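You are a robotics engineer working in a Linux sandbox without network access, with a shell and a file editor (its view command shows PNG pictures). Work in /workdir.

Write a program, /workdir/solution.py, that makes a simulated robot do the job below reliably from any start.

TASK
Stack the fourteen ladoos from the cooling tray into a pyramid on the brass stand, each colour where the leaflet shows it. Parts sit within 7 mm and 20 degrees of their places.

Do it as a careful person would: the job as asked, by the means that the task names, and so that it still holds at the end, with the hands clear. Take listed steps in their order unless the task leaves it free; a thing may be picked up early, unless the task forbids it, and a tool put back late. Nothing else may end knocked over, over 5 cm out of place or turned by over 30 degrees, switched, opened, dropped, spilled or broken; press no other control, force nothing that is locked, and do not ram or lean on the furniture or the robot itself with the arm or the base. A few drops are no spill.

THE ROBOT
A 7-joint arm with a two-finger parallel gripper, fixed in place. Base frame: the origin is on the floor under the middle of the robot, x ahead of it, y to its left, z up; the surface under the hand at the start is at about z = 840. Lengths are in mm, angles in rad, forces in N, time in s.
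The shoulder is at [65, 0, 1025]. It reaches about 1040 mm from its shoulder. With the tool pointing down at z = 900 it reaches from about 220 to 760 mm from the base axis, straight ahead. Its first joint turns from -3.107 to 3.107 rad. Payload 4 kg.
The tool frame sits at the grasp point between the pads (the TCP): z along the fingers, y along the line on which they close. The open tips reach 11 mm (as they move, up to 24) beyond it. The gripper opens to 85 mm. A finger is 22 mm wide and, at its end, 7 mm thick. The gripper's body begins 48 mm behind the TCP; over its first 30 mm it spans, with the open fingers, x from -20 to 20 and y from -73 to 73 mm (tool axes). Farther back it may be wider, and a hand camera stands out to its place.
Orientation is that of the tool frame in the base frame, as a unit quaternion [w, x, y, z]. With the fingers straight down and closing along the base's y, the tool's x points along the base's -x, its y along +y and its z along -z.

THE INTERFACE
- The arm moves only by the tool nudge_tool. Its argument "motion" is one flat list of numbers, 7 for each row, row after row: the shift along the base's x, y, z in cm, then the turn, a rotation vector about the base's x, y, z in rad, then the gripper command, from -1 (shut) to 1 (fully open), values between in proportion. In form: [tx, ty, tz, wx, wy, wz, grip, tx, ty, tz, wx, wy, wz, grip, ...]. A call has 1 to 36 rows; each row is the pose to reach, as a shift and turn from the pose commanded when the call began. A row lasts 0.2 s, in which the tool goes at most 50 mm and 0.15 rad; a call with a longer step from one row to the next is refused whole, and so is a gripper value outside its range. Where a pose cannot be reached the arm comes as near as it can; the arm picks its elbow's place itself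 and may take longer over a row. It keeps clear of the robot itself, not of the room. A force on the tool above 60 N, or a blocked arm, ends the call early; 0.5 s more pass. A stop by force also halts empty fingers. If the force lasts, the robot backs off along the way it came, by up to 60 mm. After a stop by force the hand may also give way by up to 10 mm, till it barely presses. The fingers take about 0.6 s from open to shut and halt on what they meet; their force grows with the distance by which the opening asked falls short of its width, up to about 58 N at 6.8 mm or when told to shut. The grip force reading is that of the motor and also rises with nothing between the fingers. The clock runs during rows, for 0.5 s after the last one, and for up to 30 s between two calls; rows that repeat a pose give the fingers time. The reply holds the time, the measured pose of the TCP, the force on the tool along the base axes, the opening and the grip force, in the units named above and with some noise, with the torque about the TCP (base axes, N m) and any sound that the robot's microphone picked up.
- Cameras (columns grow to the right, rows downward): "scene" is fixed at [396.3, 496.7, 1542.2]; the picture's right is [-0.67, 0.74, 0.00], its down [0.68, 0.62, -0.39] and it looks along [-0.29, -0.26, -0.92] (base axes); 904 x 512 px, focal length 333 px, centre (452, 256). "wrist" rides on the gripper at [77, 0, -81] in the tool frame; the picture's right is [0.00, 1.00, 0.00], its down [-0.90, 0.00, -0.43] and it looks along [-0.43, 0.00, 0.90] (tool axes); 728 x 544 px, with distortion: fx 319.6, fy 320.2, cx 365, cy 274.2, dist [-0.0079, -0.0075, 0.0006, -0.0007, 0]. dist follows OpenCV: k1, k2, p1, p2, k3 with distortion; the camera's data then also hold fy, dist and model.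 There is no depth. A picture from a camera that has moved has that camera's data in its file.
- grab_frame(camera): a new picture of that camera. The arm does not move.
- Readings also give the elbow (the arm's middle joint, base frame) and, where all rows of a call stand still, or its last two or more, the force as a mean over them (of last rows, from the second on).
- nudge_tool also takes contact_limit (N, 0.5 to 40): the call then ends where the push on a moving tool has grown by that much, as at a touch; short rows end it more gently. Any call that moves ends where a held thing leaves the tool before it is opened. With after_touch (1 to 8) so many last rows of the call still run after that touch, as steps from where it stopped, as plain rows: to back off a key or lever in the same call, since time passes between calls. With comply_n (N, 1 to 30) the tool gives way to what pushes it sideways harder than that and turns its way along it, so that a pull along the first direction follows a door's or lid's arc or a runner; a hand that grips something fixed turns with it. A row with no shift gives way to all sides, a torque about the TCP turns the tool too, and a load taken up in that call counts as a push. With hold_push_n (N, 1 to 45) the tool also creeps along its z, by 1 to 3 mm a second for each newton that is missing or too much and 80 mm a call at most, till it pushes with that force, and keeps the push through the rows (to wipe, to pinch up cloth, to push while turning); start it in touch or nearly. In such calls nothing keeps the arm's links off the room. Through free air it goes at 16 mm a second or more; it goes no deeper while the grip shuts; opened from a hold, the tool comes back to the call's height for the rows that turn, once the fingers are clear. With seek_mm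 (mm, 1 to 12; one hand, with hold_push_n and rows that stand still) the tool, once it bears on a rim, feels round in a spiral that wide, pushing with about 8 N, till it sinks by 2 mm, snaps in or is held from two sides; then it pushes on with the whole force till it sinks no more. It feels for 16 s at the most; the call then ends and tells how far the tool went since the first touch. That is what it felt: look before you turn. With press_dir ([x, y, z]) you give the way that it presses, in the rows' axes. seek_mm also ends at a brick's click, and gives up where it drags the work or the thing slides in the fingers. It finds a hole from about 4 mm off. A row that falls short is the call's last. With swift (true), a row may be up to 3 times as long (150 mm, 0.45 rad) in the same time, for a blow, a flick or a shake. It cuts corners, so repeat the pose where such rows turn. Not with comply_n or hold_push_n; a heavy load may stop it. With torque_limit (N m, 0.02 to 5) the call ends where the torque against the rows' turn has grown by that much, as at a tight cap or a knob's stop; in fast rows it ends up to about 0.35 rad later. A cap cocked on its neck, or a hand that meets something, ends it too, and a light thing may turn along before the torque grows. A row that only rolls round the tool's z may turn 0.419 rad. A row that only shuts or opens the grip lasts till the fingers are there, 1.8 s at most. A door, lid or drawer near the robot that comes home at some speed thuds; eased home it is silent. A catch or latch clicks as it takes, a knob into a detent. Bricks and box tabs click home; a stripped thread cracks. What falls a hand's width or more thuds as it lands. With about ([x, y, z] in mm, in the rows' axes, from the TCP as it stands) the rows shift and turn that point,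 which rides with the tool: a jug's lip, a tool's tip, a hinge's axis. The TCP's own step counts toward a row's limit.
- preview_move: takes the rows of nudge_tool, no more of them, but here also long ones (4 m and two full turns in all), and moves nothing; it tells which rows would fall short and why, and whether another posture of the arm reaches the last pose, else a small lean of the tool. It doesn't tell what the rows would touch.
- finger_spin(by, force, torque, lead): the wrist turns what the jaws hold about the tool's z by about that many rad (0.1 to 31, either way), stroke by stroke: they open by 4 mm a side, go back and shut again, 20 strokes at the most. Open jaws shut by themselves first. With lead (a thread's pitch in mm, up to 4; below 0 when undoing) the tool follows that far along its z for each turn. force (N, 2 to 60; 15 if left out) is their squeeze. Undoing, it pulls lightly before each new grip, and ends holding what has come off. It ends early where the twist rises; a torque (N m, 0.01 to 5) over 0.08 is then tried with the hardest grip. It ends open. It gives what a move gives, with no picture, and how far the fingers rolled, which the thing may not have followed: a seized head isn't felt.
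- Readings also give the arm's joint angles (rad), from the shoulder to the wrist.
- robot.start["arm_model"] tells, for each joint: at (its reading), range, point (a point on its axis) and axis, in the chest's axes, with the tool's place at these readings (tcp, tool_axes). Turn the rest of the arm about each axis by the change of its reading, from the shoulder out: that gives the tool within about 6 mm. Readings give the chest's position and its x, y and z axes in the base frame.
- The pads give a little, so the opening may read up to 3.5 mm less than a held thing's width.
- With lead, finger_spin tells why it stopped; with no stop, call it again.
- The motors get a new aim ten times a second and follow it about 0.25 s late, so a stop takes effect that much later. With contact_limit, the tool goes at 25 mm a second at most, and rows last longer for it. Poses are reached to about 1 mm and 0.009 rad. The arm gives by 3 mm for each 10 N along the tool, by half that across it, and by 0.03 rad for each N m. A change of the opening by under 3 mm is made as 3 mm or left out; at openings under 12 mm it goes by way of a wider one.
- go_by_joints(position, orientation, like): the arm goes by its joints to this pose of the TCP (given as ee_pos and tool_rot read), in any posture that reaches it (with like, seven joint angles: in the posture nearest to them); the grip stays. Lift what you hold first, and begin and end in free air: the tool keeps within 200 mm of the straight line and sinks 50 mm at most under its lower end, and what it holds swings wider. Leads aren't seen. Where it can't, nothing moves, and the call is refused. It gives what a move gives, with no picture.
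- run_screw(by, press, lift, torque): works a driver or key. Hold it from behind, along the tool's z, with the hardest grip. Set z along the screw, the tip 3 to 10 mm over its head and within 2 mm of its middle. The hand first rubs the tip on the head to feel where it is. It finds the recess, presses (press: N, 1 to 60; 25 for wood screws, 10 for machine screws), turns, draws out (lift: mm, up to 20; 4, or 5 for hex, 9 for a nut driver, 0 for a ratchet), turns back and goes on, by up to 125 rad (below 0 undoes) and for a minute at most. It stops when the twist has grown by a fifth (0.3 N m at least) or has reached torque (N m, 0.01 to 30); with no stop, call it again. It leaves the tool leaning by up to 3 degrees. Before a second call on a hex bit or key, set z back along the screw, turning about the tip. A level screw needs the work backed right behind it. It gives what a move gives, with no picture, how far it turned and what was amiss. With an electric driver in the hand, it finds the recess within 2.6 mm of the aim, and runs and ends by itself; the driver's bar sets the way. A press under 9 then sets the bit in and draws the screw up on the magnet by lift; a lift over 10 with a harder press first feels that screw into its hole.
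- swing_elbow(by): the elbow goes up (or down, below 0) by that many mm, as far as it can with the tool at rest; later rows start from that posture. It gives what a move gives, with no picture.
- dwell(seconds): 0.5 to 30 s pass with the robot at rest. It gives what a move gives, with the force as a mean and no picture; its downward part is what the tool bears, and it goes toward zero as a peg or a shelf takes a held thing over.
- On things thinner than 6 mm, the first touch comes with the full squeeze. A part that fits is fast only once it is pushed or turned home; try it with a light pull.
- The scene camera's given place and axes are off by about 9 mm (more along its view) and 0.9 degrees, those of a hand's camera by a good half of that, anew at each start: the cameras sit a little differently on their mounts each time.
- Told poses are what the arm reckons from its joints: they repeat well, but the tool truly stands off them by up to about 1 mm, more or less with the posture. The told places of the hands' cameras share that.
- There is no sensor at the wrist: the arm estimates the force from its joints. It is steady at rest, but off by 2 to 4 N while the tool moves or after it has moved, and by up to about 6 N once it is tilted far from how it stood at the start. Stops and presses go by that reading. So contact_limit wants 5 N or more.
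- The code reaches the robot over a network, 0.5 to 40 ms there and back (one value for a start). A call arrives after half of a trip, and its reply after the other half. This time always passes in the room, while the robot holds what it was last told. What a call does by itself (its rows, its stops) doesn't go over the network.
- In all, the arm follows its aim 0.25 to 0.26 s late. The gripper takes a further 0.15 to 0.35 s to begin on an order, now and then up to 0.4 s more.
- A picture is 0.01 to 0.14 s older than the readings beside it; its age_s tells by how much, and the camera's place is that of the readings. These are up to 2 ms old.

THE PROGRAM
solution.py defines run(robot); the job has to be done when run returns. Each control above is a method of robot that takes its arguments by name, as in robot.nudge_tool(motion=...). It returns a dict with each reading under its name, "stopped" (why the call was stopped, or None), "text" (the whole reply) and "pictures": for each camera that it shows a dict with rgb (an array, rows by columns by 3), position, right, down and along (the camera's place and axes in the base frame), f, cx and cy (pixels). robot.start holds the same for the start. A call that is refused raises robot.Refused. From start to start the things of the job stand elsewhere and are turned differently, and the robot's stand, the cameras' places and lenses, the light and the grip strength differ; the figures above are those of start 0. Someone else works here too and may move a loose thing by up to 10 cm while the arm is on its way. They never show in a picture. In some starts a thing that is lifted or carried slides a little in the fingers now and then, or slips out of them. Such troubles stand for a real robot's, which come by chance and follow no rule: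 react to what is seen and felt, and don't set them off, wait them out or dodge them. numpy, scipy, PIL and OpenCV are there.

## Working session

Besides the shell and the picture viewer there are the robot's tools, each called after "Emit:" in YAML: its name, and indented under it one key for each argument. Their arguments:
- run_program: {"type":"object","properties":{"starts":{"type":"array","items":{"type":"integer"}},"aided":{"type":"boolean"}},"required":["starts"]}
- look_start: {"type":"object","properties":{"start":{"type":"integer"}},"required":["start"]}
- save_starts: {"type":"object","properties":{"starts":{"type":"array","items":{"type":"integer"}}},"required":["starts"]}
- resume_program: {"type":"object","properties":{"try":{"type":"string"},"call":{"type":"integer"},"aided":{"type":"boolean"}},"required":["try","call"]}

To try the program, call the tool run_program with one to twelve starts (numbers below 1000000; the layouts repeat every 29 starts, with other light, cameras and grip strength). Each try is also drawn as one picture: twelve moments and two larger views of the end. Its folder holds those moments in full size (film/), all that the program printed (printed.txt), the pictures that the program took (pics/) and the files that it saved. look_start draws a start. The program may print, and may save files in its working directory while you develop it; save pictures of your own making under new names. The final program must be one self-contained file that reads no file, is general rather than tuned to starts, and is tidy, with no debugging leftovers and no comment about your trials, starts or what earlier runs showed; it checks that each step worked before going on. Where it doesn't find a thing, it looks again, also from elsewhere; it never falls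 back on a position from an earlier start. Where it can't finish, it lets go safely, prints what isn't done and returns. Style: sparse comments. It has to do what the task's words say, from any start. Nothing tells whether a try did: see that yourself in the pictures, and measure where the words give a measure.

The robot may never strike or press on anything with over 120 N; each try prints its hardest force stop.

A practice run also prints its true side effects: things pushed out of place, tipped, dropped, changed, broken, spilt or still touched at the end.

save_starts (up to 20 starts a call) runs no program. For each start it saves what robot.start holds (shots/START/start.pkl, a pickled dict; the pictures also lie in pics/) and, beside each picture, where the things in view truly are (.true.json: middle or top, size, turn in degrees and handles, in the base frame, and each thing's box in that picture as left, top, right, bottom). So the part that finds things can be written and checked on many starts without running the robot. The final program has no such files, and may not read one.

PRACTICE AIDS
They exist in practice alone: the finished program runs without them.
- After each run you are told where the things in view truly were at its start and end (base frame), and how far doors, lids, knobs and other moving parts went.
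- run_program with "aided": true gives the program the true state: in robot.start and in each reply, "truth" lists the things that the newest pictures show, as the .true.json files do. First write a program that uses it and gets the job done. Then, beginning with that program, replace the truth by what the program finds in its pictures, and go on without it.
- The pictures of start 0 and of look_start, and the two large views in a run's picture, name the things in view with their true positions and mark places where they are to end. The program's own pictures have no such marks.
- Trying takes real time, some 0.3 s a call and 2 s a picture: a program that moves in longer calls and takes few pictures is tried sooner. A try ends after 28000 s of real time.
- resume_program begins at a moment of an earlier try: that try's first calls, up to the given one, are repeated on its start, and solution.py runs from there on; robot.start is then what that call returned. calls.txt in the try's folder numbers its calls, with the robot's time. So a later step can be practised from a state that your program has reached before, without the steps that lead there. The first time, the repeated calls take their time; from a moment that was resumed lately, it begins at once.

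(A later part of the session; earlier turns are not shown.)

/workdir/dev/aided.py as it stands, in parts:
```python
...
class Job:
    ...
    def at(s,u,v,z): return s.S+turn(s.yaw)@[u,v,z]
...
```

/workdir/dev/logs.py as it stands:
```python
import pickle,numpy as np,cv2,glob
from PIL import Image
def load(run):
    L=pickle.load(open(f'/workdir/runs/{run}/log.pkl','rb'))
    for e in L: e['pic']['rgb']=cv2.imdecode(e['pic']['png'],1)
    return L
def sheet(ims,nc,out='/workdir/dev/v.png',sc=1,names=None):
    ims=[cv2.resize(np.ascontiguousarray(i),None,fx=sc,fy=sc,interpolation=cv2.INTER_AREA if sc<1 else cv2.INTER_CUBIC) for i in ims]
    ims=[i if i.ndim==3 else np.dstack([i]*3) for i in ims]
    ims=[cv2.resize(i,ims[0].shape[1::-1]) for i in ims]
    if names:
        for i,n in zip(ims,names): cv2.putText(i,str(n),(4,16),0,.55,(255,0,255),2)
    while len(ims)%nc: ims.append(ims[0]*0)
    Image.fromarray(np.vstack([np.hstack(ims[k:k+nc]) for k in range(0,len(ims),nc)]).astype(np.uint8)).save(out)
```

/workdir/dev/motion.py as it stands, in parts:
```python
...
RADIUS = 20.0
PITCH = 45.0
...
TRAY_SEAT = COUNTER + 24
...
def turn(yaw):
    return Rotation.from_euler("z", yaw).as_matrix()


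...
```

View /workdir/dev/v.png

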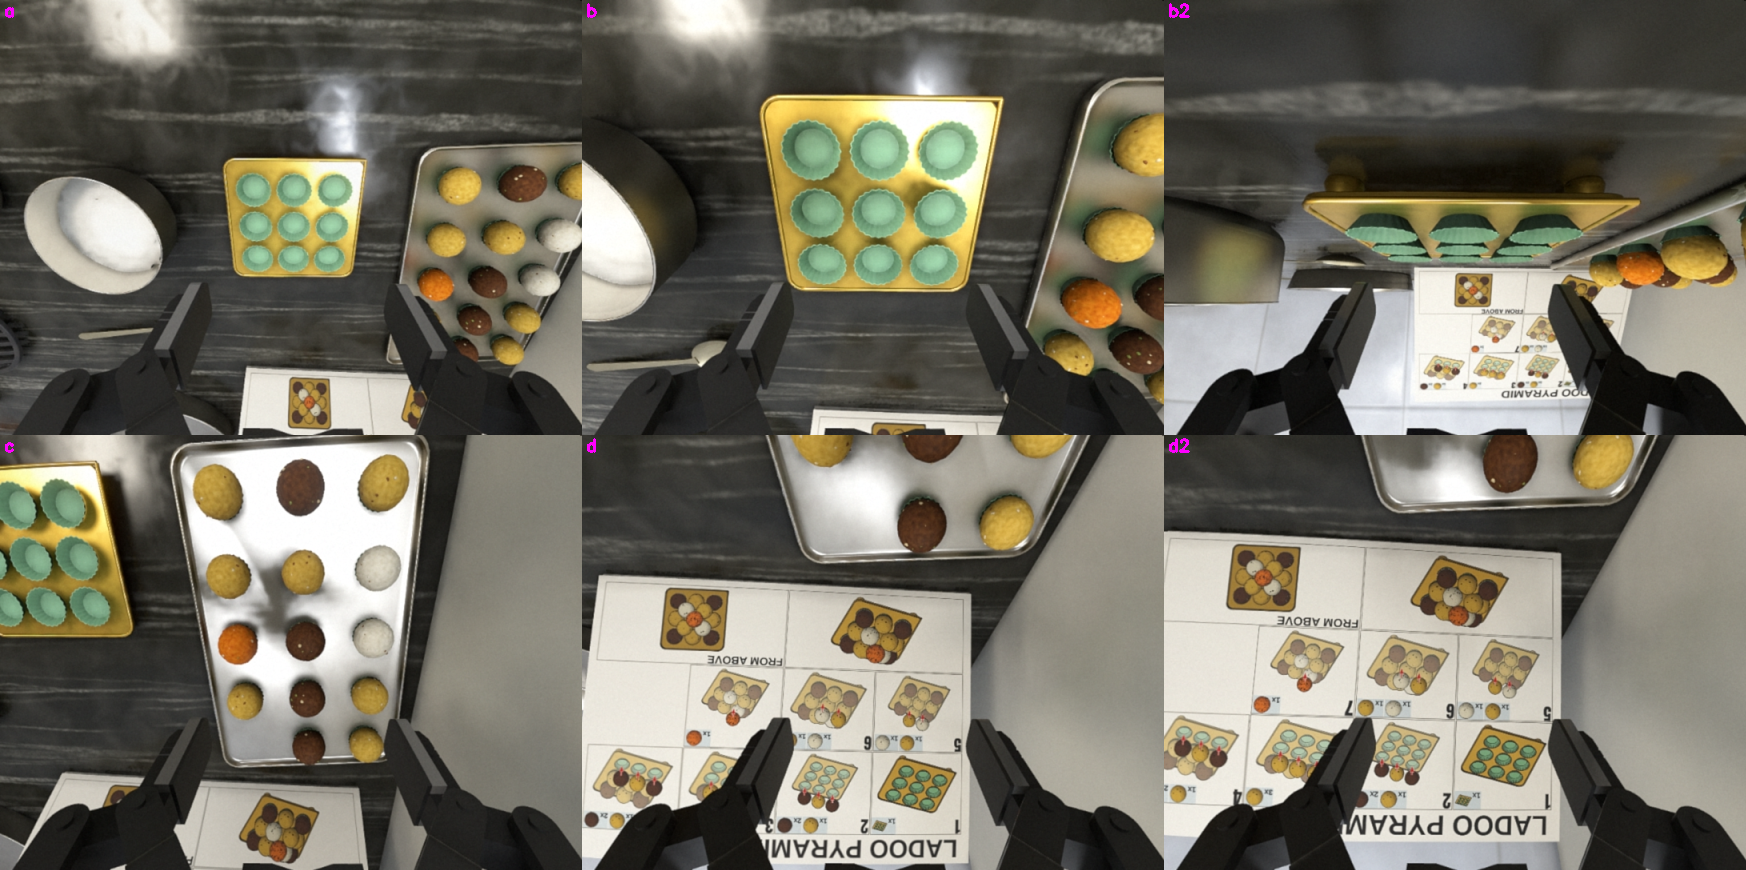

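```bash
cd /workdir && cat > dev/vision.py <<'EOF'


# Green over red, blue over red, log of red.
COLOURS = {
    "besan": (0.80, 0.34, 5.1), "date": (0.62, 0.39, 4.4), "saffron": (0.52, 0.12, 5.2),
    "coconut": (0.96, 0.90, 5.3), "cup": (1.35, 1.05, 4.7), "dark": (0.98, 0.98, 3.8),
}
Sighting = namedtuple("Sighting", "kind centre support view")


def unit(vectors):
    return vectors / np.linalg.norm(vectors, axis=-1, keepdims=True)


def circle(count):
    angles = np.arange(count) * 2 * np.pi / count
    return np.stack([np.cos(angles), np.sin(angles)], -1)


def lookup(image, pixels):
    flat = pixels.reshape(-1, pixels.shape[-2], 2).astype(np.float32)
    values = cv2.remap(image, flat, None, cv2.INTER_LINEAR, borderValue=0)
    return values.reshape(pixels.shape[:-1] + image.shape[2:])


class View:
    """A picture with its camera; the mount error is a shift and turn in camera axes."""

    def __init__(self, picture, mount=np.zeros(6)):
        self.rgb = cv2.GaussianBlur(picture["rgb"].astype(np.float32), (0, 0), 0.7)
        self.focal = np.array([picture["f"], picture.get("fy", picture["f"])])
        self.middle = np.array([picture["cx"], picture["cy"]])
        self.dist = picture.get("dist", np.zeros(5))
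        self.told_at = np.array(picture["position"], float)
        self.told_axes = np.array([picture["right"], picture["down"], picture["along"]], float)
        self.remount(mount)

    def remount(self, mount):
        self.at = self.told_at + mount[:3] @ self.told_axes
        self.axes = Rotation.from_rotvec(mount[3:]).as_matrix() @ self.told_axes

    def distort(self, flat):
        k1, k2, p1, p2, k3 = self.dist
        x, y = flat[..., 0], flat[..., 1]
        r = np.minimum(x * x + y * y, 4)
        scale = 1 + r * (k1 + r * (k2 + r * k3))
        return np.stack([x * scale + 2 * p1 * x * y + p2 * (r + 2 * x * x),
                         y * scale + 2 * p2 * x * y + p1 * (r + 2 * y * y)], -1)

    def project(self, points):
        local = (points - self.at) @ self.axes.T
        return self.distort(local[..., :2] / np.maximum(local[..., 2:], 1)) * self.focal + self.middle

    def rays(self, pixels):
        flat = wanted = (pixels - self.middle) / self.focal
        for _ in range(4):
            flat = flat + wanted - self.distort(flat)
        return unit(flat @ self.axes[:2] + self.axes[2])

    def shows(self, points):
        pixels = self.project(points)
        return ((pixels > 1) & (pixels < np.array(self.rgb.shape[1::-1]) - 2)).all(-1)

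    def colours(self, points):
        return lookup(self.rgb, self.project(points))

    def at_height(self, points, z):
        """Slides points along their lines of sight to a height."""
        sight = points - self.at
        return self.at + sight * (z - self.at[2]) / np.minimum(sight[..., 2:], -1e-3)

    def across(self, points):
        """Two axes square to each line of sight, the first to the picture's right."""
        sight = unit(points - self.at)
        down = unit(np.cross(sight, self.axes[0]))
        return np.stack([np.cross(down, sight), down], -2)


def kind_of(colour):
    red, green, blue = np.maximum(colour, 1)
    found = np.array([green / red, blue / red, np.log(red)])
    return min(COLOURS, key=lambda kind: np.linalg.norm((found - COLOURS[kind]) * [10, 7, 2]))


def sight_ladoo(view, guess, slack, held=False):
    """Fits a ladoo's outline within slack mm of a guess; its size gives the range."""
    centre = guess
    ring = circle(72)
    if held:
        ring = ring[abs(ring[:, 1]) > 0.55]
    for slack in (slack, 1.0):
        axes, distance = view.across(centre), np.linalg.norm(centre - view.at)
        size = RADIUS / np.sqrt(1 - (RADIUS / distance) ** 2)
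        radii = np.arange(2, size + slack + 4, 0.2)
        points = centre + radii[:, None, None] * (ring @ axes)
        rgb = view.colours(points) + 12
        tone = np.dstack([np.log(rgb.sum(2)), 2 * np.log(rgb[..., 0] / rgb[..., 1]), np.log(rgb[..., 2] / rgb[..., 1])])
        pixel = distance / view.focal[0]
        edge = np.linalg.norm(np.gradient(tone, radii, axis=0), axis=2) * pixel * view.shows(points)
        core = np.median(tone[radii < 8], axis=(0, 1))
        inside = np.roll(tone, int(2.5 * pixel / 0.2) + 1, 0)
        edge *= np.exp(-(np.linalg.norm((inside - core)[..., 1:], axis=2) / 0.45) ** 2)
        merit = cv2.GaussianBlur((edge / (edge + 0.05)).astype(np.float32), (1, 0), 0.1, sigmaY=1.5)

        step = max(0.25, slack / 10)
        steps = np.arange(-slack, slack + 0.01, step)
        tries = np.array(list(itertools.product([0] if held else steps, steps, np.arange(-1.2, 1.3, 0.3))))
        tries = tries[np.linalg.norm(tries[:, :2], axis=1) <= slack]
        along = tries[:, :2] @ ring.T
        reach = along + np.sqrt((size + tries[:, 2:]) ** 2 - (tries[:, :2] ** 2).sum(1)[:, None] + along ** 2)
        rows = np.clip(np.round((reach - 2) / 0.2).astype(int), 0, len(radii) - 1)
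        score = merit[rows, np.arange(len(ring))].mean(1) - 0.02 * tries[:, 2] ** 2
        best = tries[score.argmax()]
        centre = centre + best[:2] @ axes

    near = edge * np.exp(-((radii[:, None] - reach[score.argmax()]) / 1.2) ** 2)
    peaks = near.argmax(0)
    strength = edge[peaks, np.arange(len(ring))]
    weight = strength / (strength + 0.03)
    terms = np.column_stack([ring, np.ones(len(ring))])
    fit = best.copy()
    for _ in range(6):
        miss = radii[peaks] - size - terms @ fit
        agree = weight / (1 + (miss / 0.5) ** 2)
        fit += np.linalg.solve(terms.T * agree @ terms + 0.1 * np.eye(3), terms.T @ (agree * miss))
    centre = centre + (fit - best)[:2] @ axes
    centre = view.at + unit(centre - view.at) * RADIUS * np.hypot(1, distance / (size + fit[2]))
    support = np.mean((strength > 0.02) & (abs(miss) < 0.8))
    patch = centre + np.array([3, 6, 9, 12])[:, None, None] * (circle(16) @ axes)
    return Sighting(kind_of(np.median(view.colours(patch), axis=(0, 1))), centre, support, view)


def round_spots(view, z):
    """Places at a height where the picture has an outline of a ladoo's size, best first."""
    tone = np.log(view.rgb + 12)
    dx, dy = np.gradient(tone, axis=1), np.gradient(tone, axis=0)
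    tensor = np.dstack([(dx * dx - dy * dy).sum(2), 2 * (dx * dy).sum(2), (dx * dx + dy * dy).sum(2)])
    tensor = cv2.GaussianBlur(tensor, (0, 0), 1.3)
    grain = tensor[..., :2] / (tensor[..., 2:] + 0.002)
    pixels = np.dstack(np.meshgrid(np.arange(0, tone.shape[1], 3), np.arange(0, tone.shape[0], 3)))
    rays = view.rays(pixels)
    centres = view.at_height(view.at + rays, z)
    distance = np.linalg.norm(centres - view.at, axis=2, keepdims=True)
    size = RADIUS / np.sqrt(1 - (RADIUS / np.maximum(distance, 40)) ** 2)
    axes = view.across(centres)
    rim = np.array([view.project(centres + size * (way @ axes)) for way in circle(24)])
    tangent = np.roll(rim, 1, 0) - np.roll(rim, -1, 0)
    doubled = 2 * np.arctan2(tangent[..., 1], tangent[..., 0])
    found = lookup(grain, rim)
    score = -(found[..., 0] * np.cos(doubled) + found[..., 1] * np.sin(doubled)).mean(0)
    score = (score * (distance[..., 0] < 450)).astype(np.float32)
    peaks = (score > 0.25) & (score == cv2.dilate(score, np.ones((7, 7))))
    return centres[peaks][np.argsort(-score[peaks])], np.sort(score[peaks])[::-1]
EOF
sed -i '1s/.*/import itertools\nfrom collections import namedtuple/' dev/motion.py
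cat > dev/ev.py <<'EOF'
import sys; sys.path.insert(0,'/workdir/dev')
from logs import *
exec(open('/workdir/dev/motion.py').read()+open('/workdir/dev/vision.py').read())
def lad(e): return [([k for k in COLOURS if k in t['name']][0],np.array(t['centre'])) for t in e['truth'] if t['name'].endswith('ladoo')]
RUNS=[r[14:] for r in sorted(glob.glob('/workdir/runs/01[45]*'))]
EOF
cat > dev/t3.py <<'EOF'
from ev import *
import time
mounts={}
for run in RUNS:
    L=load(run); obs=[]; t0=time.time()
    for e in L:
        if e['tag'] in('cal4','cal5','hover0','hover1','hover4','hover7','hover12','at0','at1','at4','at7','at12'):
            v=View(e['pic'])
            for k,X in lad(e):
                if X[2]>870 or not v.shows(X+circle(8)@v.across(X)*24).all(): continue
                u=v.project(X)
                if u[1]>300 and abs(u[0]-365)>25: continue
                s=sight_ladoo(v,X,14)
                if s.support>.6 and s.kind==k: obs.append((v,X,v.project(s.centre),np.linalg.norm(s.centre-v.at),k))
    def res(m):
        out=[]
        for v,X,u,d,k in obs: v.remount(m); out.append((v.project(X)-u)*d/320)
        return np.ravel(out)
    r=least_squares(res,np.zeros(6),loss='soft_l1',f_scale=.5,x_scale=[1,1,1,.01,.01,.01]); m=r.x; mounts[run]=m; res(m)
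    rr=np.array([d/np.linalg.norm(X-v.at) for v,X,u,d,k in obs]); K=np.array([o[4] for o in obs])
    print(run,len(obs),m[:3].round(1),np.degrees(m[3:]).round(2),'rms mm',r.fun.std().round(2),'max',abs(r.fun).max().round(1),'range',[(k[:3],float(np.median(rr[K==k]).round(3)),float(rr[K==k].std().round(3))) for k in sorted(set(K))],round(time.time()-t0))
pickle.dump(mounts,open('/workdir/dev/mounts.pkl','wb'))
EOF
cd dev && python t3.py
```

```text
014_start0 56 [ 3.5  8.4 -9.3] [-0.68  0.22 -0.04] rms mm 0.78 max 2.3 range [('bes', 0.996, 0.008), ('coc', 0.99, 0.02), ('dat', 0.999, 0.006), ('saf', 1.011, 0.009)] 1
014_start15 57 [ 4.8  1.5 -5.5] [ 0.37 -0.96 -0.13] rms mm 0.67 max 3.5 range [('bes', 0.996, 0.006), ('coc', 0.987, 0.01), ('dat', 0.991, 0.007), ('saf', 0.999, 0.011)] 1
014_start16 49 [-0.9  0.1 12.5] [0.21 0.1  0.22] rms mm 1.05 max 4.3 range [('bes', 1.005, 0.016), ('coc', 0.99, 0.008), ('dat', 1.007, 0.04), ('saf', 1.003, 0.046)] 1
014_start17 57 [ 2.9  0.4 -3. ] [-0.29  0.35  0.13] rms mm 0.47 max 1.6 range [('bes', 0.992, 0.006), ('coc', 0.99, 0.007), ('dat', 0.988, 0.008), ('saf', 0.997, 0.01)] 1
014_start22 53 [4.5 0.4 1.4] [-0.01  0.17 -0.47] rms mm 0.81 max 1.8 range [('bes', 0.997, 0.006), ('coc', 0.993, 0.004), ('dat', 0.994, 0.009), ('saf', 0.998, 0.007)] 1
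014_start26 54 [4.7 0.9 3.9] [ 0.6  -0.04 -0.03] rms mm 0.36 max 0.9 range [('bes', 0.999, 0.006), ('coc', 0.994, 0.005), ('dat', 0.994, 0.008), ('saf', 1.005, 0.01)] 1
015_start1 51 [ 1.1  2.4 10.1] [ 0.21 -0.54  0.81] rms mm 0.8 max 2.6 range [('bes', 1.004, 0.009), ('coc', 0.996, 0.002), ('dat', 1.0, 0.009), ('saf', 1.015, 0.013)] 1
015_start10 61 [ -4.8  -1.9 -11.5] [ 0.25 -0.37  0.71] rms mm 0.62 max 2.1 range [('bes', 0.996, 0.009), ('coc', 0.99, 0.022), ('dat', 0.994, 0.009), ('saf', 1.003, 0.013)] 1
015_start11 57 [4.9 1.5 1.4] [ 0.04 -0.35  0.23] rms mm 0.45 max 1.0 range [('bes', 0.995, 0.005), ('coc', 0.988, 0.01), ('dat', 0.991, 0.008), ('saf', 1.0, 0.011)] 1
015_start2 57 [ 5.2  2.8 -3.7] [ 0.18  0.14 -0.14] rms mm 0.58 max 3.4 range [('bes', 0.995, 0.007), ('coc', 0.983, 0.008), ('dat', 0.994, 0.008), ('saf', 1.008, 0.011)] 1
015_start3 56 [-0.5  3.6  7.2] [ 0.3  -0.26 -0.01] rms mm 0.72 max 1.9 range [('bes', 1.0, 0.007), ('coc', 0.991, 0.006), ('dat', 0.997, 0.008), ('saf', 0.999, 0.009)] 1
015_start4 55 [1.1 0.9 8. ] [-0.17 -0.68  0.44] rms mm 0.56 max 1.7 range [('bes', 0.998, 0.007), ('coc', 0.996, 0.005), ('dat', 0.994, 0.007), ('saf', 1.002, 0.009)] 1
015_start6 56 [-5.8  0.2  6.5] [ 0.73 -0.22  0.19] rms mm 0.49 max 1.2 range [('bes', 1.001, 0.007), ('coc', 0.998, 0.005), ('dat', 0.999, 0.009), ('saf', 1.008, 0.005)] 1
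015_start9 58 [ 4.8  1.1 -0.5] [0.2  0.24 0.83] rms mm 0.81 max 2.3 range [('bes', 0.996, 0.005), ('coc', 0.987, 0.012), ('dat', 0.989, 0.006), ('saf', 1.0, 0.008)] 1
```

```bash
cd /workdir/dev && cat > t4.py <<'EOF'
from ev import *
mounts=pickle.load(open('mounts.pkl','rb'))
for run in RUNS:
    L=load(run); obs=[]
    for n,e in enumerate(L):
        if e['tag'] in('cal4','cal5') or e['tag'][:2] in('ho','at'):
            v=View(e['pic'],mounts[run])
            for k,X in lad(e):
                if X[2]>870 or not v.shows(X+circle(8)@v.across(X)*24).all(): continue
                u=v.project(X)
                if u[1]>300 and abs(u[0]-365)>25: continue
                s=sight_ladoo(v,X,4)
                if s.support>.7 and s.kind==k: obs.append((v,X,v.project(s.centre),np.linalg.norm(s.centre-v.at),k,n))
    f0=L[3]['pic']; f0=np.array([f0['f'],f0['fy']])
    def res(m):
        out=[]
        for v,X,u,d,k,n in obs: v.remount(m[:6]); v.focal=f0*(1+(m[6] if len(m)>6 else 0)); out.append((v.project(X)-u)*d/320)
        return np.ravel(out)
    r0=least_squares(res,mounts[run],loss='soft_l1',f_scale=.5,x_scale=[1,1,1,.01,.01,.01])
    r=least_squares(res,np.r_[mounts[run],0],loss='soft_l1',f_scale=.5,x_scale=[1,1,1,.01,.01,.01,.01]); m=r.x
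    N=np.array([o[5] for o in obs]); F=r.fun.reshape(-1,2); within=np.concatenate([F[N==n]-F[N==n].mean(0) for n in set(N)])
    print(run,len(obs),f0,L[3]['pic']['cx'],m[:3].round(1),np.degrees(m[3:6]).round(2),'f%',(100*m[6]).round(2),'rms',r0.fun.std().round(2),r.fun.std().round(2),'within',within.std().round(2))
    mounts[run]=r0.x
pickle.dump(mounts,open('/workdir/dev/mounts.pkl','wb'))
EOF
python t4.py
```

```text
014_start0 101 [319.6 320.2] 365.0 [ 3.6  7.8 -9.4] [-0.56  0.24 -0.06] f% -0.05 rms 0.7 0.7 within 0.38
014_start15 99 [319.6 320.2] 365.0 [ 4.6  1.8 -5.9] [ 0.29 -0.95 -0.17] f% 0.22 rms 0.51 0.51 within 0.31
014_start16 79 [319.6 320.2] 365.0 [-0.6 -0.3 13.6] [0.28 0.17 0.25] f% -0.36 rms 0.48 0.47 within 0.29
014_start17 97 [319.6 320.2] 365.0 [ 2.5  0.2 -2.9] [-0.24  0.27  0.11] f% 0.04 rms 0.5 0.5 within 0.29
014_start22 87 [319.6 320.2] 365.0 [ 4.5 -0.1  1.5] [ 0.12  0.21 -0.51] f% -0.26 rms 0.91 0.91 within 0.35
014_start26 86 [319.6 320.2] 365.0 [4.7 0.9 4. ] [ 0.61 -0.04  0.01] f% -0.04 rms 0.34 0.34 within 0.29
015_start1 81 [319.6 320.2] 365.0 [ 2.2  2.7 10.1] [ 0.15 -0.38  0.83] f% 0.07 rms 0.77 0.77 within 0.3
015_start10 106 [319.6 320.2] 365.0 [ -4.4  -1.6 -11.4] [ 0.21 -0.28  0.71] f% -0.02 rms 0.54 0.54 within 0.33
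015_start11 93 [319.6 320.2] 365.0 [4.9 1.3 1.8] [ 0.09 -0.32  0.19] f% -0.2 rms 0.41 0.41 within 0.32
015_start2 100 [319.6 320.2] 365.0 [ 5.3  3.1 -3.5] [ 0.11  0.17 -0.15] f% 0.04 rms 0.45 0.45 within 0.32
015_start3 84 [319.6 320.2] 365.0 [-0.8  3.7  6.9] [ 0.31 -0.31 -0.  ] f% 0.26 rms 0.6 0.6 within 0.32
015_start4 80 [319.6 320.2] 365.0 [1.6 0.8 8.7] [-0.12 -0.59  0.46] f% -0.4 rms 0.49 0.48 within 0.33
015_start6 93 [319.6 320.2] 365.0 [-5.9  0.2  6.9] [ 0.72 -0.25  0.17] f% -0.25 rms 0.48 0.48 within 0.38
015_start9 97 [319.6 320.2] 365.0 [ 4.2  0.9 -1. ] [0.24 0.15 0.81] f% 0.09 rms 0.73 0.73 within 0.33
```

```bash
cd /workdir/dev && cat >> vision.py <<'EOF'


def greenness(rgb):
    return (rgb[..., 1] - rgb[..., 0]) / (rgb.sum(-1) + 30)


def yellowness(rgb):
    return (np.minimum(rgb[..., 0], 1.3 * rgb[..., 1]) - rgb[..., 2]) / (rgb.sum(-1) + 30)


def grid(centre, span, step, z):
    steps = np.arange(-span, span + step / 2, step)
    x, y = np.meshgrid(steps, steps, indexing="ij")
    return np.dstack([x + centre[0], y + centre[1], np.full_like(x, z)])


def match_stand(view, centre, span, step, yaws, cups):
    """The best score, middle and yaw of the brass square, with its empty cups if asked."""
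    points = grid(centre, span + 128, step, STAND_RIM)
    rgb, shown = view.colours(points), view.shows(points)
    brass = (np.clip(yellowness(rgb) / 0.06 - 1.5, -1, 1) * shown).astype(np.float32)
    green = (np.clip(greenness(rgb) / 0.025 - 1, -1, 1) * shown).astype(np.float32)
    best = (-1, None, None)
    for yaw in yaws:
        local = (grid((0, 0), 128, step, 0.0) @ turn(yaw))[..., :2]
        out, side = abs(local).max(2) - STAND_HALF, abs(local).min(2)
        border = np.clip(-out / step, -1, 1) * (abs(out) < 9) * (side < STAND_HALF - 12)
        score = cv2.matchTemplate(brass, (border / abs(border).sum()).astype(np.float32), cv2.TM_CCORR)
        if cups:
            discs = np.linalg.norm(local - PITCH * np.clip(np.round(local / PITCH), -1, 1), axis=2) < 18
            gaps = ~discs & (out < 8)
            weights = (discs / discs.sum() - gaps / gaps.sum()) / 2
            score = (score + cv2.matchTemplate(green, weights.astype(np.float32), cv2.TM_CCORR)) / 2
        if score.max() > best[0]:
            cell = np.unravel_index(score.argmax(), score.shape)
            best = (score.max(), np.append(np.add(centre[:2], np.multiply(cell, step)) - span, 0), yaw)
    return best
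EOF
sed -i 's/^STAND_SEAT = .*/STAND_SEAT = COUNTER + 36\nSTAND_RIM = COUNTER + 18\nCUP_RIM = COUNTER + 25\nSTAND_HALF = 78.0/' motion.py
cat > t5.py <<'EOF'
from ev import *
import json,time
for i in range(32):
    s=pickle.load(open(f'../shots/{i}/start.pkl','rb')); T=[t for c in('scene','wrist') for t in json.load(open(f'../shots/{i}/pics/000_{c}.true.json'))['things'] if 'stand' in t['name']]
    out='';t0=time.time()
    for c in('scene','wrist'):
        v=View(s['pictures'][c]); sc,S,y=match_stand(v,(500,100),600,4,np.radians(np.arange(0,90,5)),True)
        out+=' | %s %.2f %s %d'%(c,sc,(S[:2]-(T[0]['centre'][:2] if T else 0)).round(),round(np.degrees(y)))
    print(i,bool(T),out,np.round(s['ee_pos']),round(time.time()-t0,1))
EOF
python t5.py
```

```text
0 False  | scene 0.65 [416 356] 45 | wrist 0.62 [412 356] 45 [  22.  376. 1135.] 0.2
1 True  | scene 0.78 [ 1. 10.] 45 | wrist 0.66 [5. 6.] 45 [ 436.  148. 1181.] 0.2
2 True  | scene 0.51 [-2. 24.] 0 | wrist 0.85 [-2. -4.] 0 [ 454.  -66. 1115.] 0.2
3 True  | scene 0.67 [ 1. -1.] 45 | wrist 0.69 [-7. -1.] 45 [ 268.  264. 1160.] 0.2
4 True  | scene 0.56 [-12.  14.] 45 | wrist 0.67 [ 8. -2.] 45 [ 263.  270. 1187.] 0.2
5 True  | scene 0.69 [-6. 16.] 0 | wrist 0.68 [-2. -8.] 0 [ 463.  206. 1137.] 0.2
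6 True  | scene 0.82 [-7.  2.] 45 | wrist 0.67 [-3.  6.] 45 [ 193.  323. 1118.] 0.2
7 True  | scene 0.55 [18. 44.] 0 | wrist 0.62 [10.  4.] 0 [489.  88. 983.] 0.2
8 True  | scene 0.68 [-2.  8.] 0 | wrist 0.65 [6. 4.] 0 [ 392. -240. 1149.] 0.1
9 True  | scene 0.65 [ 9. -6.] 45 | wrist 0.65 [-3. -6.] 45 [ 245.  361. 1088.] 0.2
10 False  | scene 0.63 [424 356] 45 | wrist 0.66 [420 352] 45 [  70.  369. 1190.] 0.1
11 True  | scene 0.64 [20. -6.] 45 | wrist 0.76 [ 0. -6.] 45 [ 375.  266. 1146.] 0.2
12 True  | scene 0.66 [-2. 20.] 0 | wrist 0.61 [-2.  4.] 0 [491.  78. 983.] 0.1
13 True  | scene 0.31 [  1. -10.] 45 | wrist 0.69 [-3.  2.] 45 [ 169.  336. 1172.] 0.1
14 True  | scene 0.53 [  8. -14.] 45 | wrist 0.73 [ 0. -6.] 45 [ 374.   -7. 1129.] 0.1
15 True  | scene 0.57 [-22.  12.] 0 | wrist 0.60 [ -2. -12.] 0 [ 369.   43. 1129.] 0.1
16 False  | scene 0.62 [464 376] 45 | wrist 0.61 [476 392] 45 [  52.  373. 1129.] 0.1
17 True  | scene 0.68 [  2. -20.] 0 | wrist 0.73 [6. 0.] 0 [ 376.   16. 1182.] 0.2
18 False  | scene 0.44 [468 328] 45 | wrist 0.67 [464 312] 45 [  80.  368. 1191.] 0.1
19 False  | scene 0.70 [488 340] 45 | wrist 0.61 [488 352] 45 [  70.  370. 1122.] 0.1
20 False  | scene 0.55 [476 316] 45 | wrist 0.73 [468 320] 45 [ 374.  -12. 1129.] 0.2
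21 True  | scene 0.52 [ 4. -6.] 45 | wrist 0.71 [4. 2.] 45 [ 203.  317. 1180.] 0.2
22 True  | scene 0.69 [-8. 20.] 0 | wrist 0.75 [ 4. -4.] 0 [ 452.   80. 1093.] 0.2
23 False  | scene 0.56 [432 328] 45 | wrist 0.55 [420 356] 45 [ 373.   10. 1129.] 0.2
24 True  | scene 0.64 [-2.  4.] 0 | wrist 0.67 [10.  8.] 0 [ 384. -185. 1152.] 0.2
25 True  | scene 0.60 [ 12. -14.] 45 | wrist 0.73 [ 0. -2.] 45 [ 267.  265. 1153.] 0.2
26 False  | scene 0.53 [452 280] 45 | wrist 0.10 [452 288] 40 [498.  -4. 984.] 0.2
27 False  | scene 0.55 [460 396] 45 | wrist 0.69 [468 388] 45 [ 130.  354. 1167.] 0.2
28 True  | scene 0.66 [18.  0.] 0 | wrist 0.62 [-2. -8.] 0 [ 368. -229. 1146.] 0.2
29 True  | scene 0.49 [ 0. -6.] 45 | wrist 0.73 [ 4. -6.] 45 [ 236.  293. 1126.] 0.2
30 True  | scene 0.53 [ 8. -6.] 45 | wrist 0.78 [0. 6.] 45 [ 320.  199. 1186.] 0.2
31 True  | scene 0.51 [ 6. -8.] 0 | wrist 0.72 [6. 0.] 0 [ 452.  -88. 1146.] 0.2
```

```bash
cd /workdir/dev && cat > t6.py <<'EOF'
from ev import *
import time
mounts=pickle.load(open('mounts.pkl','rb'))
tp=[];fp=[];miss=[];ims=[];names=[];t0=time.time();n=0
for run in RUNS:
    L=load(run)
    for e in L:
        if e['tag'] in('cal4','cal5','hover2','hover10','hover11','hover12','done5'):
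            v=View(e['pic'],mounts[run]); T=lad(e); seen=set(); n+=1
            P,sc=round_spots(v,TRAY_SEAT)
            for p,c in zip(P,sc):
                s=sight_ladoo(v,p,3); q=v.at_height(s.centre,TRAY_SEAT)
                d=[np.linalg.norm(v.at_height(s.centre,X[2])-X) for k,X in T]; j=int(np.argmin(d))
                ratio=np.linalg.norm(s.centre-v.at)/np.linalg.norm(q-v.at)
                if d[j]<4:
                    if T[j][1][2]<870: tp.append((c,s.support,ratio,d[j],s.kind==T[j][0],T[j][0])); seen.add(j)
                    if s.kind!=T[j][0]: print('kind',run,e['tag'],s.kind,T[j][0],v.project(p).round(),round(s.support,2))
                elif s.kind not in('cup','dark'):
                    fp.append((c,s.support,ratio))
                    if s.support>.55:
                        u=v.project(s.centre); ims.append(cv2.getRectSubPix(e['pic']['rgb'],(140,140),tuple(map(float,u)))); names.append('%.2f %.2f %.2f%s'%(c,s.support,ratio,s.kind[0]))
            for j,(k,X) in enumerate(T):
                u=v.project(X)
                if j not in seen and X[2]<870 and v.shows(X+circle(8)@v.across(X)*22).all() and (u[1]<300): miss.append((run,e['tag'],k,u.round().tolist()))
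print('s/pic',(time.time()-t0)/n,len(tp),len(fp),'miss',miss)
for k in('besan','date','coconut','saffron'):
    a=np.array([t[:4] for t in tp if t[5]==k]); print(k,len(a),np.percentile(a,[0,2,10,50,98,100],axis=0).round(2).T.tolist())
print(np.percentile(fp,[50,90,98,100],axis=0).round(2).T)
if ims: sheet(ims[:60],10,names=names)
EOF
python t6.py
```

```text
kind 014_start15 cal5 dark besan [462. 366.] 0.92
kind 014_start16 hover2 dark date [414. 543.] 0.39
kind 014_start16 hover2 dark coconut [273. 396.] 0.89
kind 014_start22 cal5 dark coconut [222. 405.] 0.94
kind 014_start26 cal5 date coconut [225. 375.] 0.89
kind 015_start1 done5 dark saffron [ 0. 27.] 0.35
kind 015_start11 cal5 dark besan [477. 384.] 0.72
kind 015_start2 cal5 dark besan [468. 378.] 0.88
kind 015_start4 hover2 dark date [ -0. 285.] 0.36
kind 015_start6 hover2 dark coconut [306. 348.] 0.85
kind 015_start9 hover2 dark saffron [159.   3.] 0.49
s/pic 0.7435338862088262 612 1066 miss []
besan 282 [[0.4, 0.46, 0.66, 0.81, 0.92, 0.94], [0.54, 0.68, 0.88, 1.0, 1.0, 1.0], [0.96, 0.98, 0.99, 1.0, 1.02, 1.03], [0.03, 0.09, 0.24, 0.65, 2.07, 2.34]]
date 145 [[0.42, 0.75, 0.81, 0.87, 0.95, 0.97], [0.36, 0.91, 0.97, 1.0, 1.0, 1.0], [0.88, 0.98, 0.99, 1.0, 1.01, 1.02], [0.04, 0.12, 0.27, 0.66, 1.56, 2.26]]
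coconut 125 [[0.3, 0.44, 0.57, 0.72, 0.82, 0.82], [0.79, 0.83, 0.9, 0.97, 1.0, 1.0], [0.94, 0.96, 0.98, 1.0, 1.02, 1.02], [0.01, 0.14, 0.25, 0.71, 1.9, 2.5]]
saffron 60 [[0.26, 0.33, 0.46, 0.86, 0.92, 0.92], [0.33, 0.35, 0.55, 0.97, 1.0, 1.0], [0.85, 0.9, 0.98, 1.0, 1.02, 1.06], [0.06, 0.07, 0.28, 0.57, 1.82, 1.93]]
[[0.3  0.39 0.48 0.74]
 [0.54 0.78 0.9  1.  ]
 [0.99 1.03 1.06 1.12]]
```

View /workdir/dev/v.png

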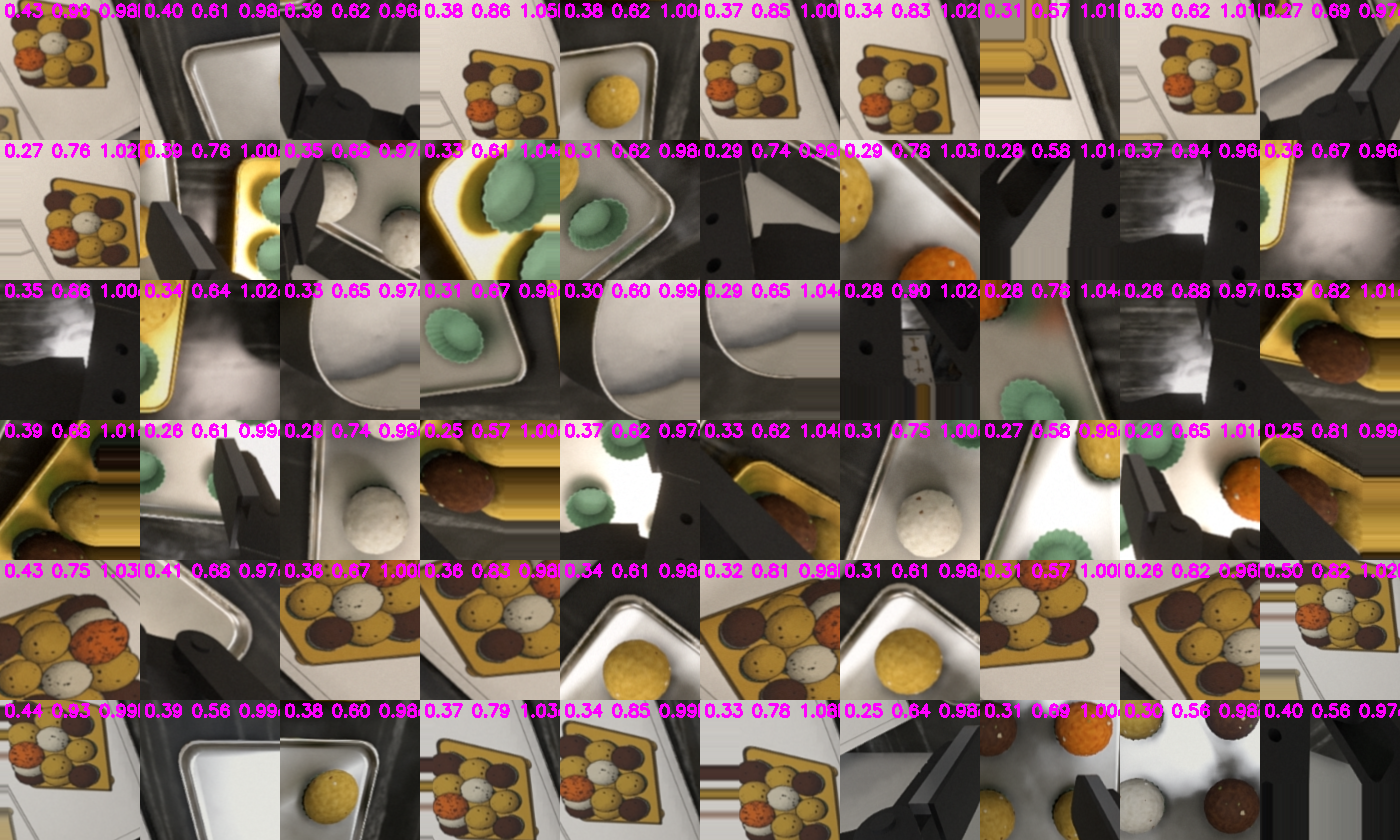

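```bash
cd /workdir/dev && cat > vision.py <<'EOF'


# Green over red, blue over red, log of red.
COLOURS = {
    "besan": (0.80, 0.34, 5.1), "date": (0.62, 0.39, 4.3), "saffron": (0.52, 0.12, 5.2),
    "coconut": (0.96, 0.90, 5.2), "cup": (1.35, 1.05, 4.7), "dark": (0.98, 0.98, 3.6),
}
Sighting = namedtuple("Sighting", "kind centre outline purity shown view")


def unit(vectors):
    return vectors / np.linalg.norm(vectors, axis=-1, keepdims=True)


def circle(count):
    angles = np.arange(count) * 2 * np.pi / count
    return np.stack([np.cos(angles), np.sin(angles)], -1)


def grid(centre, span, step, z):
    steps = np.arange(-span, span + step / 2, step)
    x, y = np.meshgrid(steps, steps, indexing="ij")
    return np.dstack([x + centre[0], y + centre[1], np.full(x.shape, z)])


def lookup(image, pixels):
    flat = pixels.reshape(-1, pixels.shape[-2], 2).astype(np.float32)
    values = cv2.remap(image, flat, None, cv2.INTER_LINEAR, borderValue=0)
    return values.reshape(pixels.shape[:-1] + image.shape[2:])


class View:
    """A picture with its camera; the mount error is a shift and turn in camera axes."""

    def __init__(self, picture, mount=np.zeros(6)):
        self.rgb = cv2.GaussianBlur(picture["rgb"].astype(np.float32), (0, 0), 0.7)
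        self.focal = np.array([picture["f"], picture.get("fy", picture["f"])])
        self.middle = np.array([picture["cx"], picture["cy"]])
        self.dist = picture.get("dist", np.zeros(5))
        self.told_at = np.array(picture["position"], float)
        self.told_axes = np.array([picture["right"], picture["down"], picture["along"]], float)
        self.remount(mount)
        dy, dx = np.gradient(np.log(self.rgb + 12), axis=(0, 1))
        tensor = np.dstack([(dx * dx - dy * dy).sum(2), 2 * (dx * dy).sum(2), (dx * dx + dy * dy).sum(2)])
        tensor = cv2.GaussianBlur(tensor, (0, 0), 1.3)
        self.grain = tensor[..., :2] / (tensor[..., 2:] + 0.001)

    def remount(self, mount):
        self.at = self.told_at + mount[:3] @ self.told_axes
        self.axes = Rotation.from_rotvec(mount[3:]).as_matrix() @ self.told_axes

    def distort(self, flat):
        k1, k2, p1, p2, k3 = self.dist
        x, y = flat[..., 0], flat[..., 1]
        r = np.minimum(x * x + y * y, 4)
        scale = 1 + r * (k1 + r * (k2 + r * k3))
        return np.stack([x * scale + 2 * p1 * x * y + p2 * (r + 2 * x * x),
                         y * scale + 2 * p2 * x * y + p1 * (r + 2 * y * y)], -1)

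    def project(self, points):
        local = (points - self.at) @ self.axes.T
        return self.distort(local[..., :2] / np.maximum(local[..., 2:], 1)) * self.focal + self.middle

    def rays(self, pixels):
        flat = wanted = (pixels - self.middle) / self.focal
        for _ in range(4):
            flat = flat + wanted - self.distort(flat)
        return unit(flat @ self.axes[:2] + self.axes[2])

    def shows(self, points, ladoos=()):
        """Which points lie in the picture and behind none of the ladoos."""
        pixels = self.project(points)
        shown = ((pixels > 1) & (pixels < np.array(self.rgb.shape[1::-1]) - 2)).all(-1)
        distance = np.linalg.norm(points - self.at, axis=-1)
        for centre in ladoos:
            along = (points - self.at) @ (centre - self.at) / distance
            shown &= (along > distance) | (np.sum((centre - self.at) ** 2) - along ** 2 > (RADIUS + 2) ** 2)
        return shown

    def colours(self, points):
        return lookup(self.rgb, self.project(points))

    def at_height(self, points, z):
        """Slides points along their lines of sight to a height."""
        sight = points - self.at
        return self.at + sight * (z - self.at[2]) / np.minimum(sight[..., 2:], -1e-3)

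    def across(self, points):
        """Two axes square to each line of sight, the first to the picture's right."""
        sight = unit(points - self.at)
        down = unit(np.cross(sight, self.axes[0]))
        return np.stack([np.cross(down, sight), down], -2)

    def outline(self, centres, count):
        """How well edges run along the outlines of ladoos, -1 to 1 at points all round."""
        distance = np.linalg.norm(centres - self.at, axis=-1, keepdims=True)
        size = RADIUS / np.sqrt(1 - (RADIUS / np.maximum(distance, 40)) ** 2)
        axes = self.across(centres)
        rim = np.array([self.project(centres + size * (way @ axes)) for way in circle(count)])
        tangent = np.roll(rim, 1, 0) - np.roll(rim, -1, 0)
        doubled = 2 * np.arctan2(tangent[..., 1], tangent[..., 0])
        grain = lookup(self.grain, rim)
        return -grain[..., 0] * np.cos(doubled) - grain[..., 1] * np.sin(doubled)


def kinds_of(colours):
    red, green, blue = np.maximum(colours, 1).T
    found = np.column_stack([green / red, blue / red, np.log(red)])
    gaps = np.linalg.norm((found[:, None] - list(COLOURS.values())) * [10, 7, 2], axis=2)
    return np.array(list(COLOURS))[gaps.argmin(1)]


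def sight_ladoo(view, guess, slack, others=(), held=False):
    """Fits a ladoo's outline within slack mm of a guess; its size gives the range."""
    centre, ring = guess, circle(72)
    used = view.shows(centre + RADIUS * ring @ view.across(centre), others)
    if held:
        used &= abs(ring[:, 1]) > 0.55
    if used.sum() < 12:
        return Sighting("hidden", guess, 0.0, 0.0, 0.0, view)
    ring, spokes = ring[used], np.arange(used.sum())
    for slack in (slack, 1.0):
        axes, distance = view.across(centre), np.linalg.norm(centre - view.at)
        size = RADIUS / np.sqrt(1 - (RADIUS / distance) ** 2)
        radii = np.arange(2, size + slack + 4, 0.2)
        points = centre + radii[:, None, None] * (ring @ axes)
        logs = np.log(view.colours(points) + 12)
        tone = np.dstack([logs.mean(2), 2 * (logs[..., 0] - logs[..., 1]), logs[..., 2] - logs[..., 1]])
        pixel = distance / view.focal[0]
        edge = np.linalg.norm(np.gradient(tone, radii, axis=0), axis=2) * pixel * view.shows(points)
        core = np.median(tone[(radii > 8) & (radii < 16)], axis=(0, 1))
        inside = np.roll(tone, int(2.5 * pixel / 0.2) + 1, 0)
        edge *= np.exp(-(np.linalg.norm((inside - core)[..., 1:], axis=2) / 0.45) ** 2)
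        merit = cv2.GaussianBlur((edge / (edge + 0.05)).astype(np.float32), (1, 0), 0.1, sigmaY=1.5)

        steps = np.arange(-slack, slack + 0.01, max(0.25, slack / 12))
        tries = np.array(list(itertools.product(steps, steps, np.arange(-1.2, 1.3, 0.3))))
        tries = tries[np.linalg.norm(tries[:, :2], axis=1) <= slack]
        along = tries[:, :2] @ ring.T
        reach = along + np.sqrt((size + tries[:, 2:]) ** 2 - (tries[:, :2] ** 2).sum(1)[:, None] + along ** 2)
        score = merit[np.round((reach - 2) / 0.2).astype(int), spokes].mean(1) - 0.02 * tries[:, 2] ** 2
        best = tries[score.argmax()]
        origin, centre = centre, centre + best[:2] @ axes

    peaks = (edge * np.exp(-((radii[:, None] - reach[score.argmax()]) / 1.2) ** 2)).argmax(0)
    weight = edge[peaks, spokes] / (edge[peaks, spokes] + 0.03)
    terms = np.column_stack([ring, np.ones(len(ring))])
    for _ in range(6):
        trust = weight / (1 + ((radii[peaks] - size - terms @ best) / 0.5) ** 2)
        best = np.linalg.solve(terms.T * trust @ terms + np.diag([0.1, 0.1, 1]),
                               terms.T @ (trust * (radii[peaks] - size)))
    centre = view.at + unit(origin + best[:2] @ axes - view.at) * RADIUS * np.hypot(1, distance / (size + best[2]))
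    face = centre + np.array([6, 10, 13, 15, 17])[:, None, None] * (ring @ axes)
    kinds = kinds_of(view.colours(face)[view.shows(face, others)])
    kind = max(COLOURS, key=list(kinds).count)
    return Sighting(kind, centre, view.outline(centre, 72)[used].mean(),
                    np.sum(kinds == kind) / max(len(kinds), 1), used.mean(), view)


def round_spots(view, z):
    """Places at a height where the picture has an outline of a ladoo's size, best first."""
    rows, columns = view.rgb.shape[:2]
    pixels = np.dstack(np.meshgrid(np.arange(0, columns, 3), np.arange(0, rows, 3)))
    centres = view.at_height(view.at + view.rays(pixels), z)
    near = np.linalg.norm(centres - view.at, axis=2) < 450
    score = (view.outline(centres, 24).mean(0) * near).astype(np.float32)
    peaks = (score > 0.35) & (score == cv2.dilate(score, np.ones((7, 7))))
    return centres[peaks][np.argsort(-score[peaks])]


def greenness(rgb):
    return (rgb[..., 1] - rgb[..., 0]) / (rgb.sum(-1) + 30)


def yellowness(rgb):
    return (np.minimum(rgb[..., 0], 1.3 * rgb[..., 1]) - rgb[..., 2]) / (rgb.sum(-1) + 30)


def match_stand(view, centre, span, step, yaws, cups):
    """The best score, middle and yaw of the brass square, with its empty cups if asked."""
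    points = grid(centre, span + 128, step, STAND_RIM)
    rgb, shown = view.colours(points), view.shows(points)
    brass = (np.clip(yellowness(rgb) / 0.06 - 1.5, -1, 1) * shown).astype(np.float32)
    green = (np.clip(greenness(rgb) / 0.025 - 1, -1, 1) * shown).astype(np.float32)
    best = (-1, None, None)
    for yaw in yaws:
        local = (grid((0, 0), 128, step, 0.0) @ turn(yaw))[..., :2]
        out, side = abs(local).max(2) - STAND_HALF, abs(local).min(2)
        border = np.clip(-out / step, -1, 1) * (abs(out) < 9) * (side < STAND_HALF - 12)
        score = cv2.matchTemplate(brass, (border / abs(border).sum()).astype(np.float32), cv2.TM_CCORR)
        if cups:
            discs = np.linalg.norm(local - PITCH * np.clip(np.round(local / PITCH), -1, 1), axis=2) < 18
            gaps = ~discs & (out < 8)
            weights = (discs / discs.sum() - gaps / gaps.sum()) / 2
            score = (score + cv2.matchTemplate(green, weights.astype(np.float32), cv2.TM_CCORR)) / 2
        if score.max() > best[0]:
            cell = np.unravel_index(score.argmax(), score.shape)
            best = (score.max(), np.append(np.add(centre[:2], np.multiply(cell, step)) - span, 0), yaw)
    return best
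EOF
cat > t6.py <<'EOF'
from ev import *
import time
mounts=pickle.load(open('mounts.pkl','rb'))
tp=[];fp=[];miss=[];ims=[];t0=time.time();n=0
for run in RUNS:
    L=load(run)
    for e in L:
        if e['tag'] in('cal4','cal5','hover2','hover10','hover11','hover12','done5'):
            v=View(e['pic'],mounts[run]); T=lad(e); seen=set(); n+=1
            for p in round_spots(v,TRAY_SEAT):
                s=sight_ladoo(v,p,3); q=v.at_height(s.centre,TRAY_SEAT)
                d=[np.linalg.norm(v.at_height(s.centre,X[2])-X) for k,X in T]; j=int(np.argmin(d))
                ratio=np.linalg.norm(s.centre-v.at)/np.linalg.norm(q-v.at); u=v.project(s.centre)
                crop=lambda:ims.append((cv2.getRectSubPix(e['pic']['rgb'],(140,140),tuple(map(float,u))),'%s%.2f %.2f %s'%('T' if d[j]<4 else 'F',s.outline,s.purity,s.kind[:2])))
                if s.shown<.95: continue
                if d[j]<4:
                    if T[j][1][2]<870 and u[1]<300:
                        tp.append((s.outline,s.purity,ratio,d[j],s.kind==T[j][0],T[j][0])); seen.add(j)
                        if s.outline<.62 or s.purity<.85: crop()
                    if s.kind!=T[j][0] and s.kind!='dark': print('kind',run,e['tag'],s.kind,T[j][0],v.project(p).round(),round(s.outline,2),round(s.purity,2))
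                elif s.kind not in('cup','dark'):
                    fp.append((s.outline,s.purity,ratio))
                    if s.outline>.45 and s.purity>.75: crop()
            for j,(k,X) in enumerate(T):
                u=v.project(X)
                if j not in seen and X[2]<870 and v.shows(X+circle(8)@v.across(X)*22).all() and (u[1]<297): miss.append((run,e['tag'],k,u.round().tolist()))
print('s/pic',(time.time()-t0)/n,len(tp),len(fp),'miss',miss)
for k in('besan','date','coconut','saffron'):
    a=np.array([t[:4] for t in tp if t[5]==k]); print(k,len(a),np.percentile(a,[0,2,10,50,100],axis=0).round(2).T.tolist())
print(np.percentile(fp,[50,90,98,100],axis=0).round(2).T,len(ims))
ims.sort(key=lambda i:i[1],reverse=True)
if ims: sheet([i[0] for i in ims[:60]],10,names=[i[1] for i in ims])
EOF
python t6.py
```

```text
kind 014_start26 cal5 date coconut [225. 375.] 0.49 0.62
s/pic 0.5524469370744667 403 290 miss []
besan 174 [[0.73, 0.76, 0.79, 0.86, 0.95], [0.84, 0.95, 0.99, 1.0, 1.0], [0.98, 0.98, 0.99, 1.0, 1.02], [0.04, 0.11, 0.24, 0.62, 1.89]]
date 123 [[0.77, 0.79, 0.81, 0.89, 0.97], [0.76, 0.93, 0.96, 0.98, 1.0], [0.98, 0.99, 0.99, 1.0, 1.02], [0.07, 0.09, 0.25, 0.65, 1.95]]
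coconut 68 [[0.64, 0.66, 0.7, 0.77, 0.86], [0.98, 0.99, 0.99, 1.0, 1.0], [0.96, 0.98, 0.99, 1.0, 1.02], [0.06, 0.08, 0.22, 0.64, 2.04]]
saffron 38 [[0.8, 0.8, 0.82, 0.89, 0.93], [0.97, 0.97, 0.98, 0.99, 0.99], [0.99, 0.99, 1.0, 1.0, 1.02], [0.02, 0.06, 0.15, 0.5, 1.13]]
[[0.37 0.47 0.6  0.82]
 [0.71 1.   1.   1.  ]
 [0.99 1.03 1.06 1.08]] 33
```

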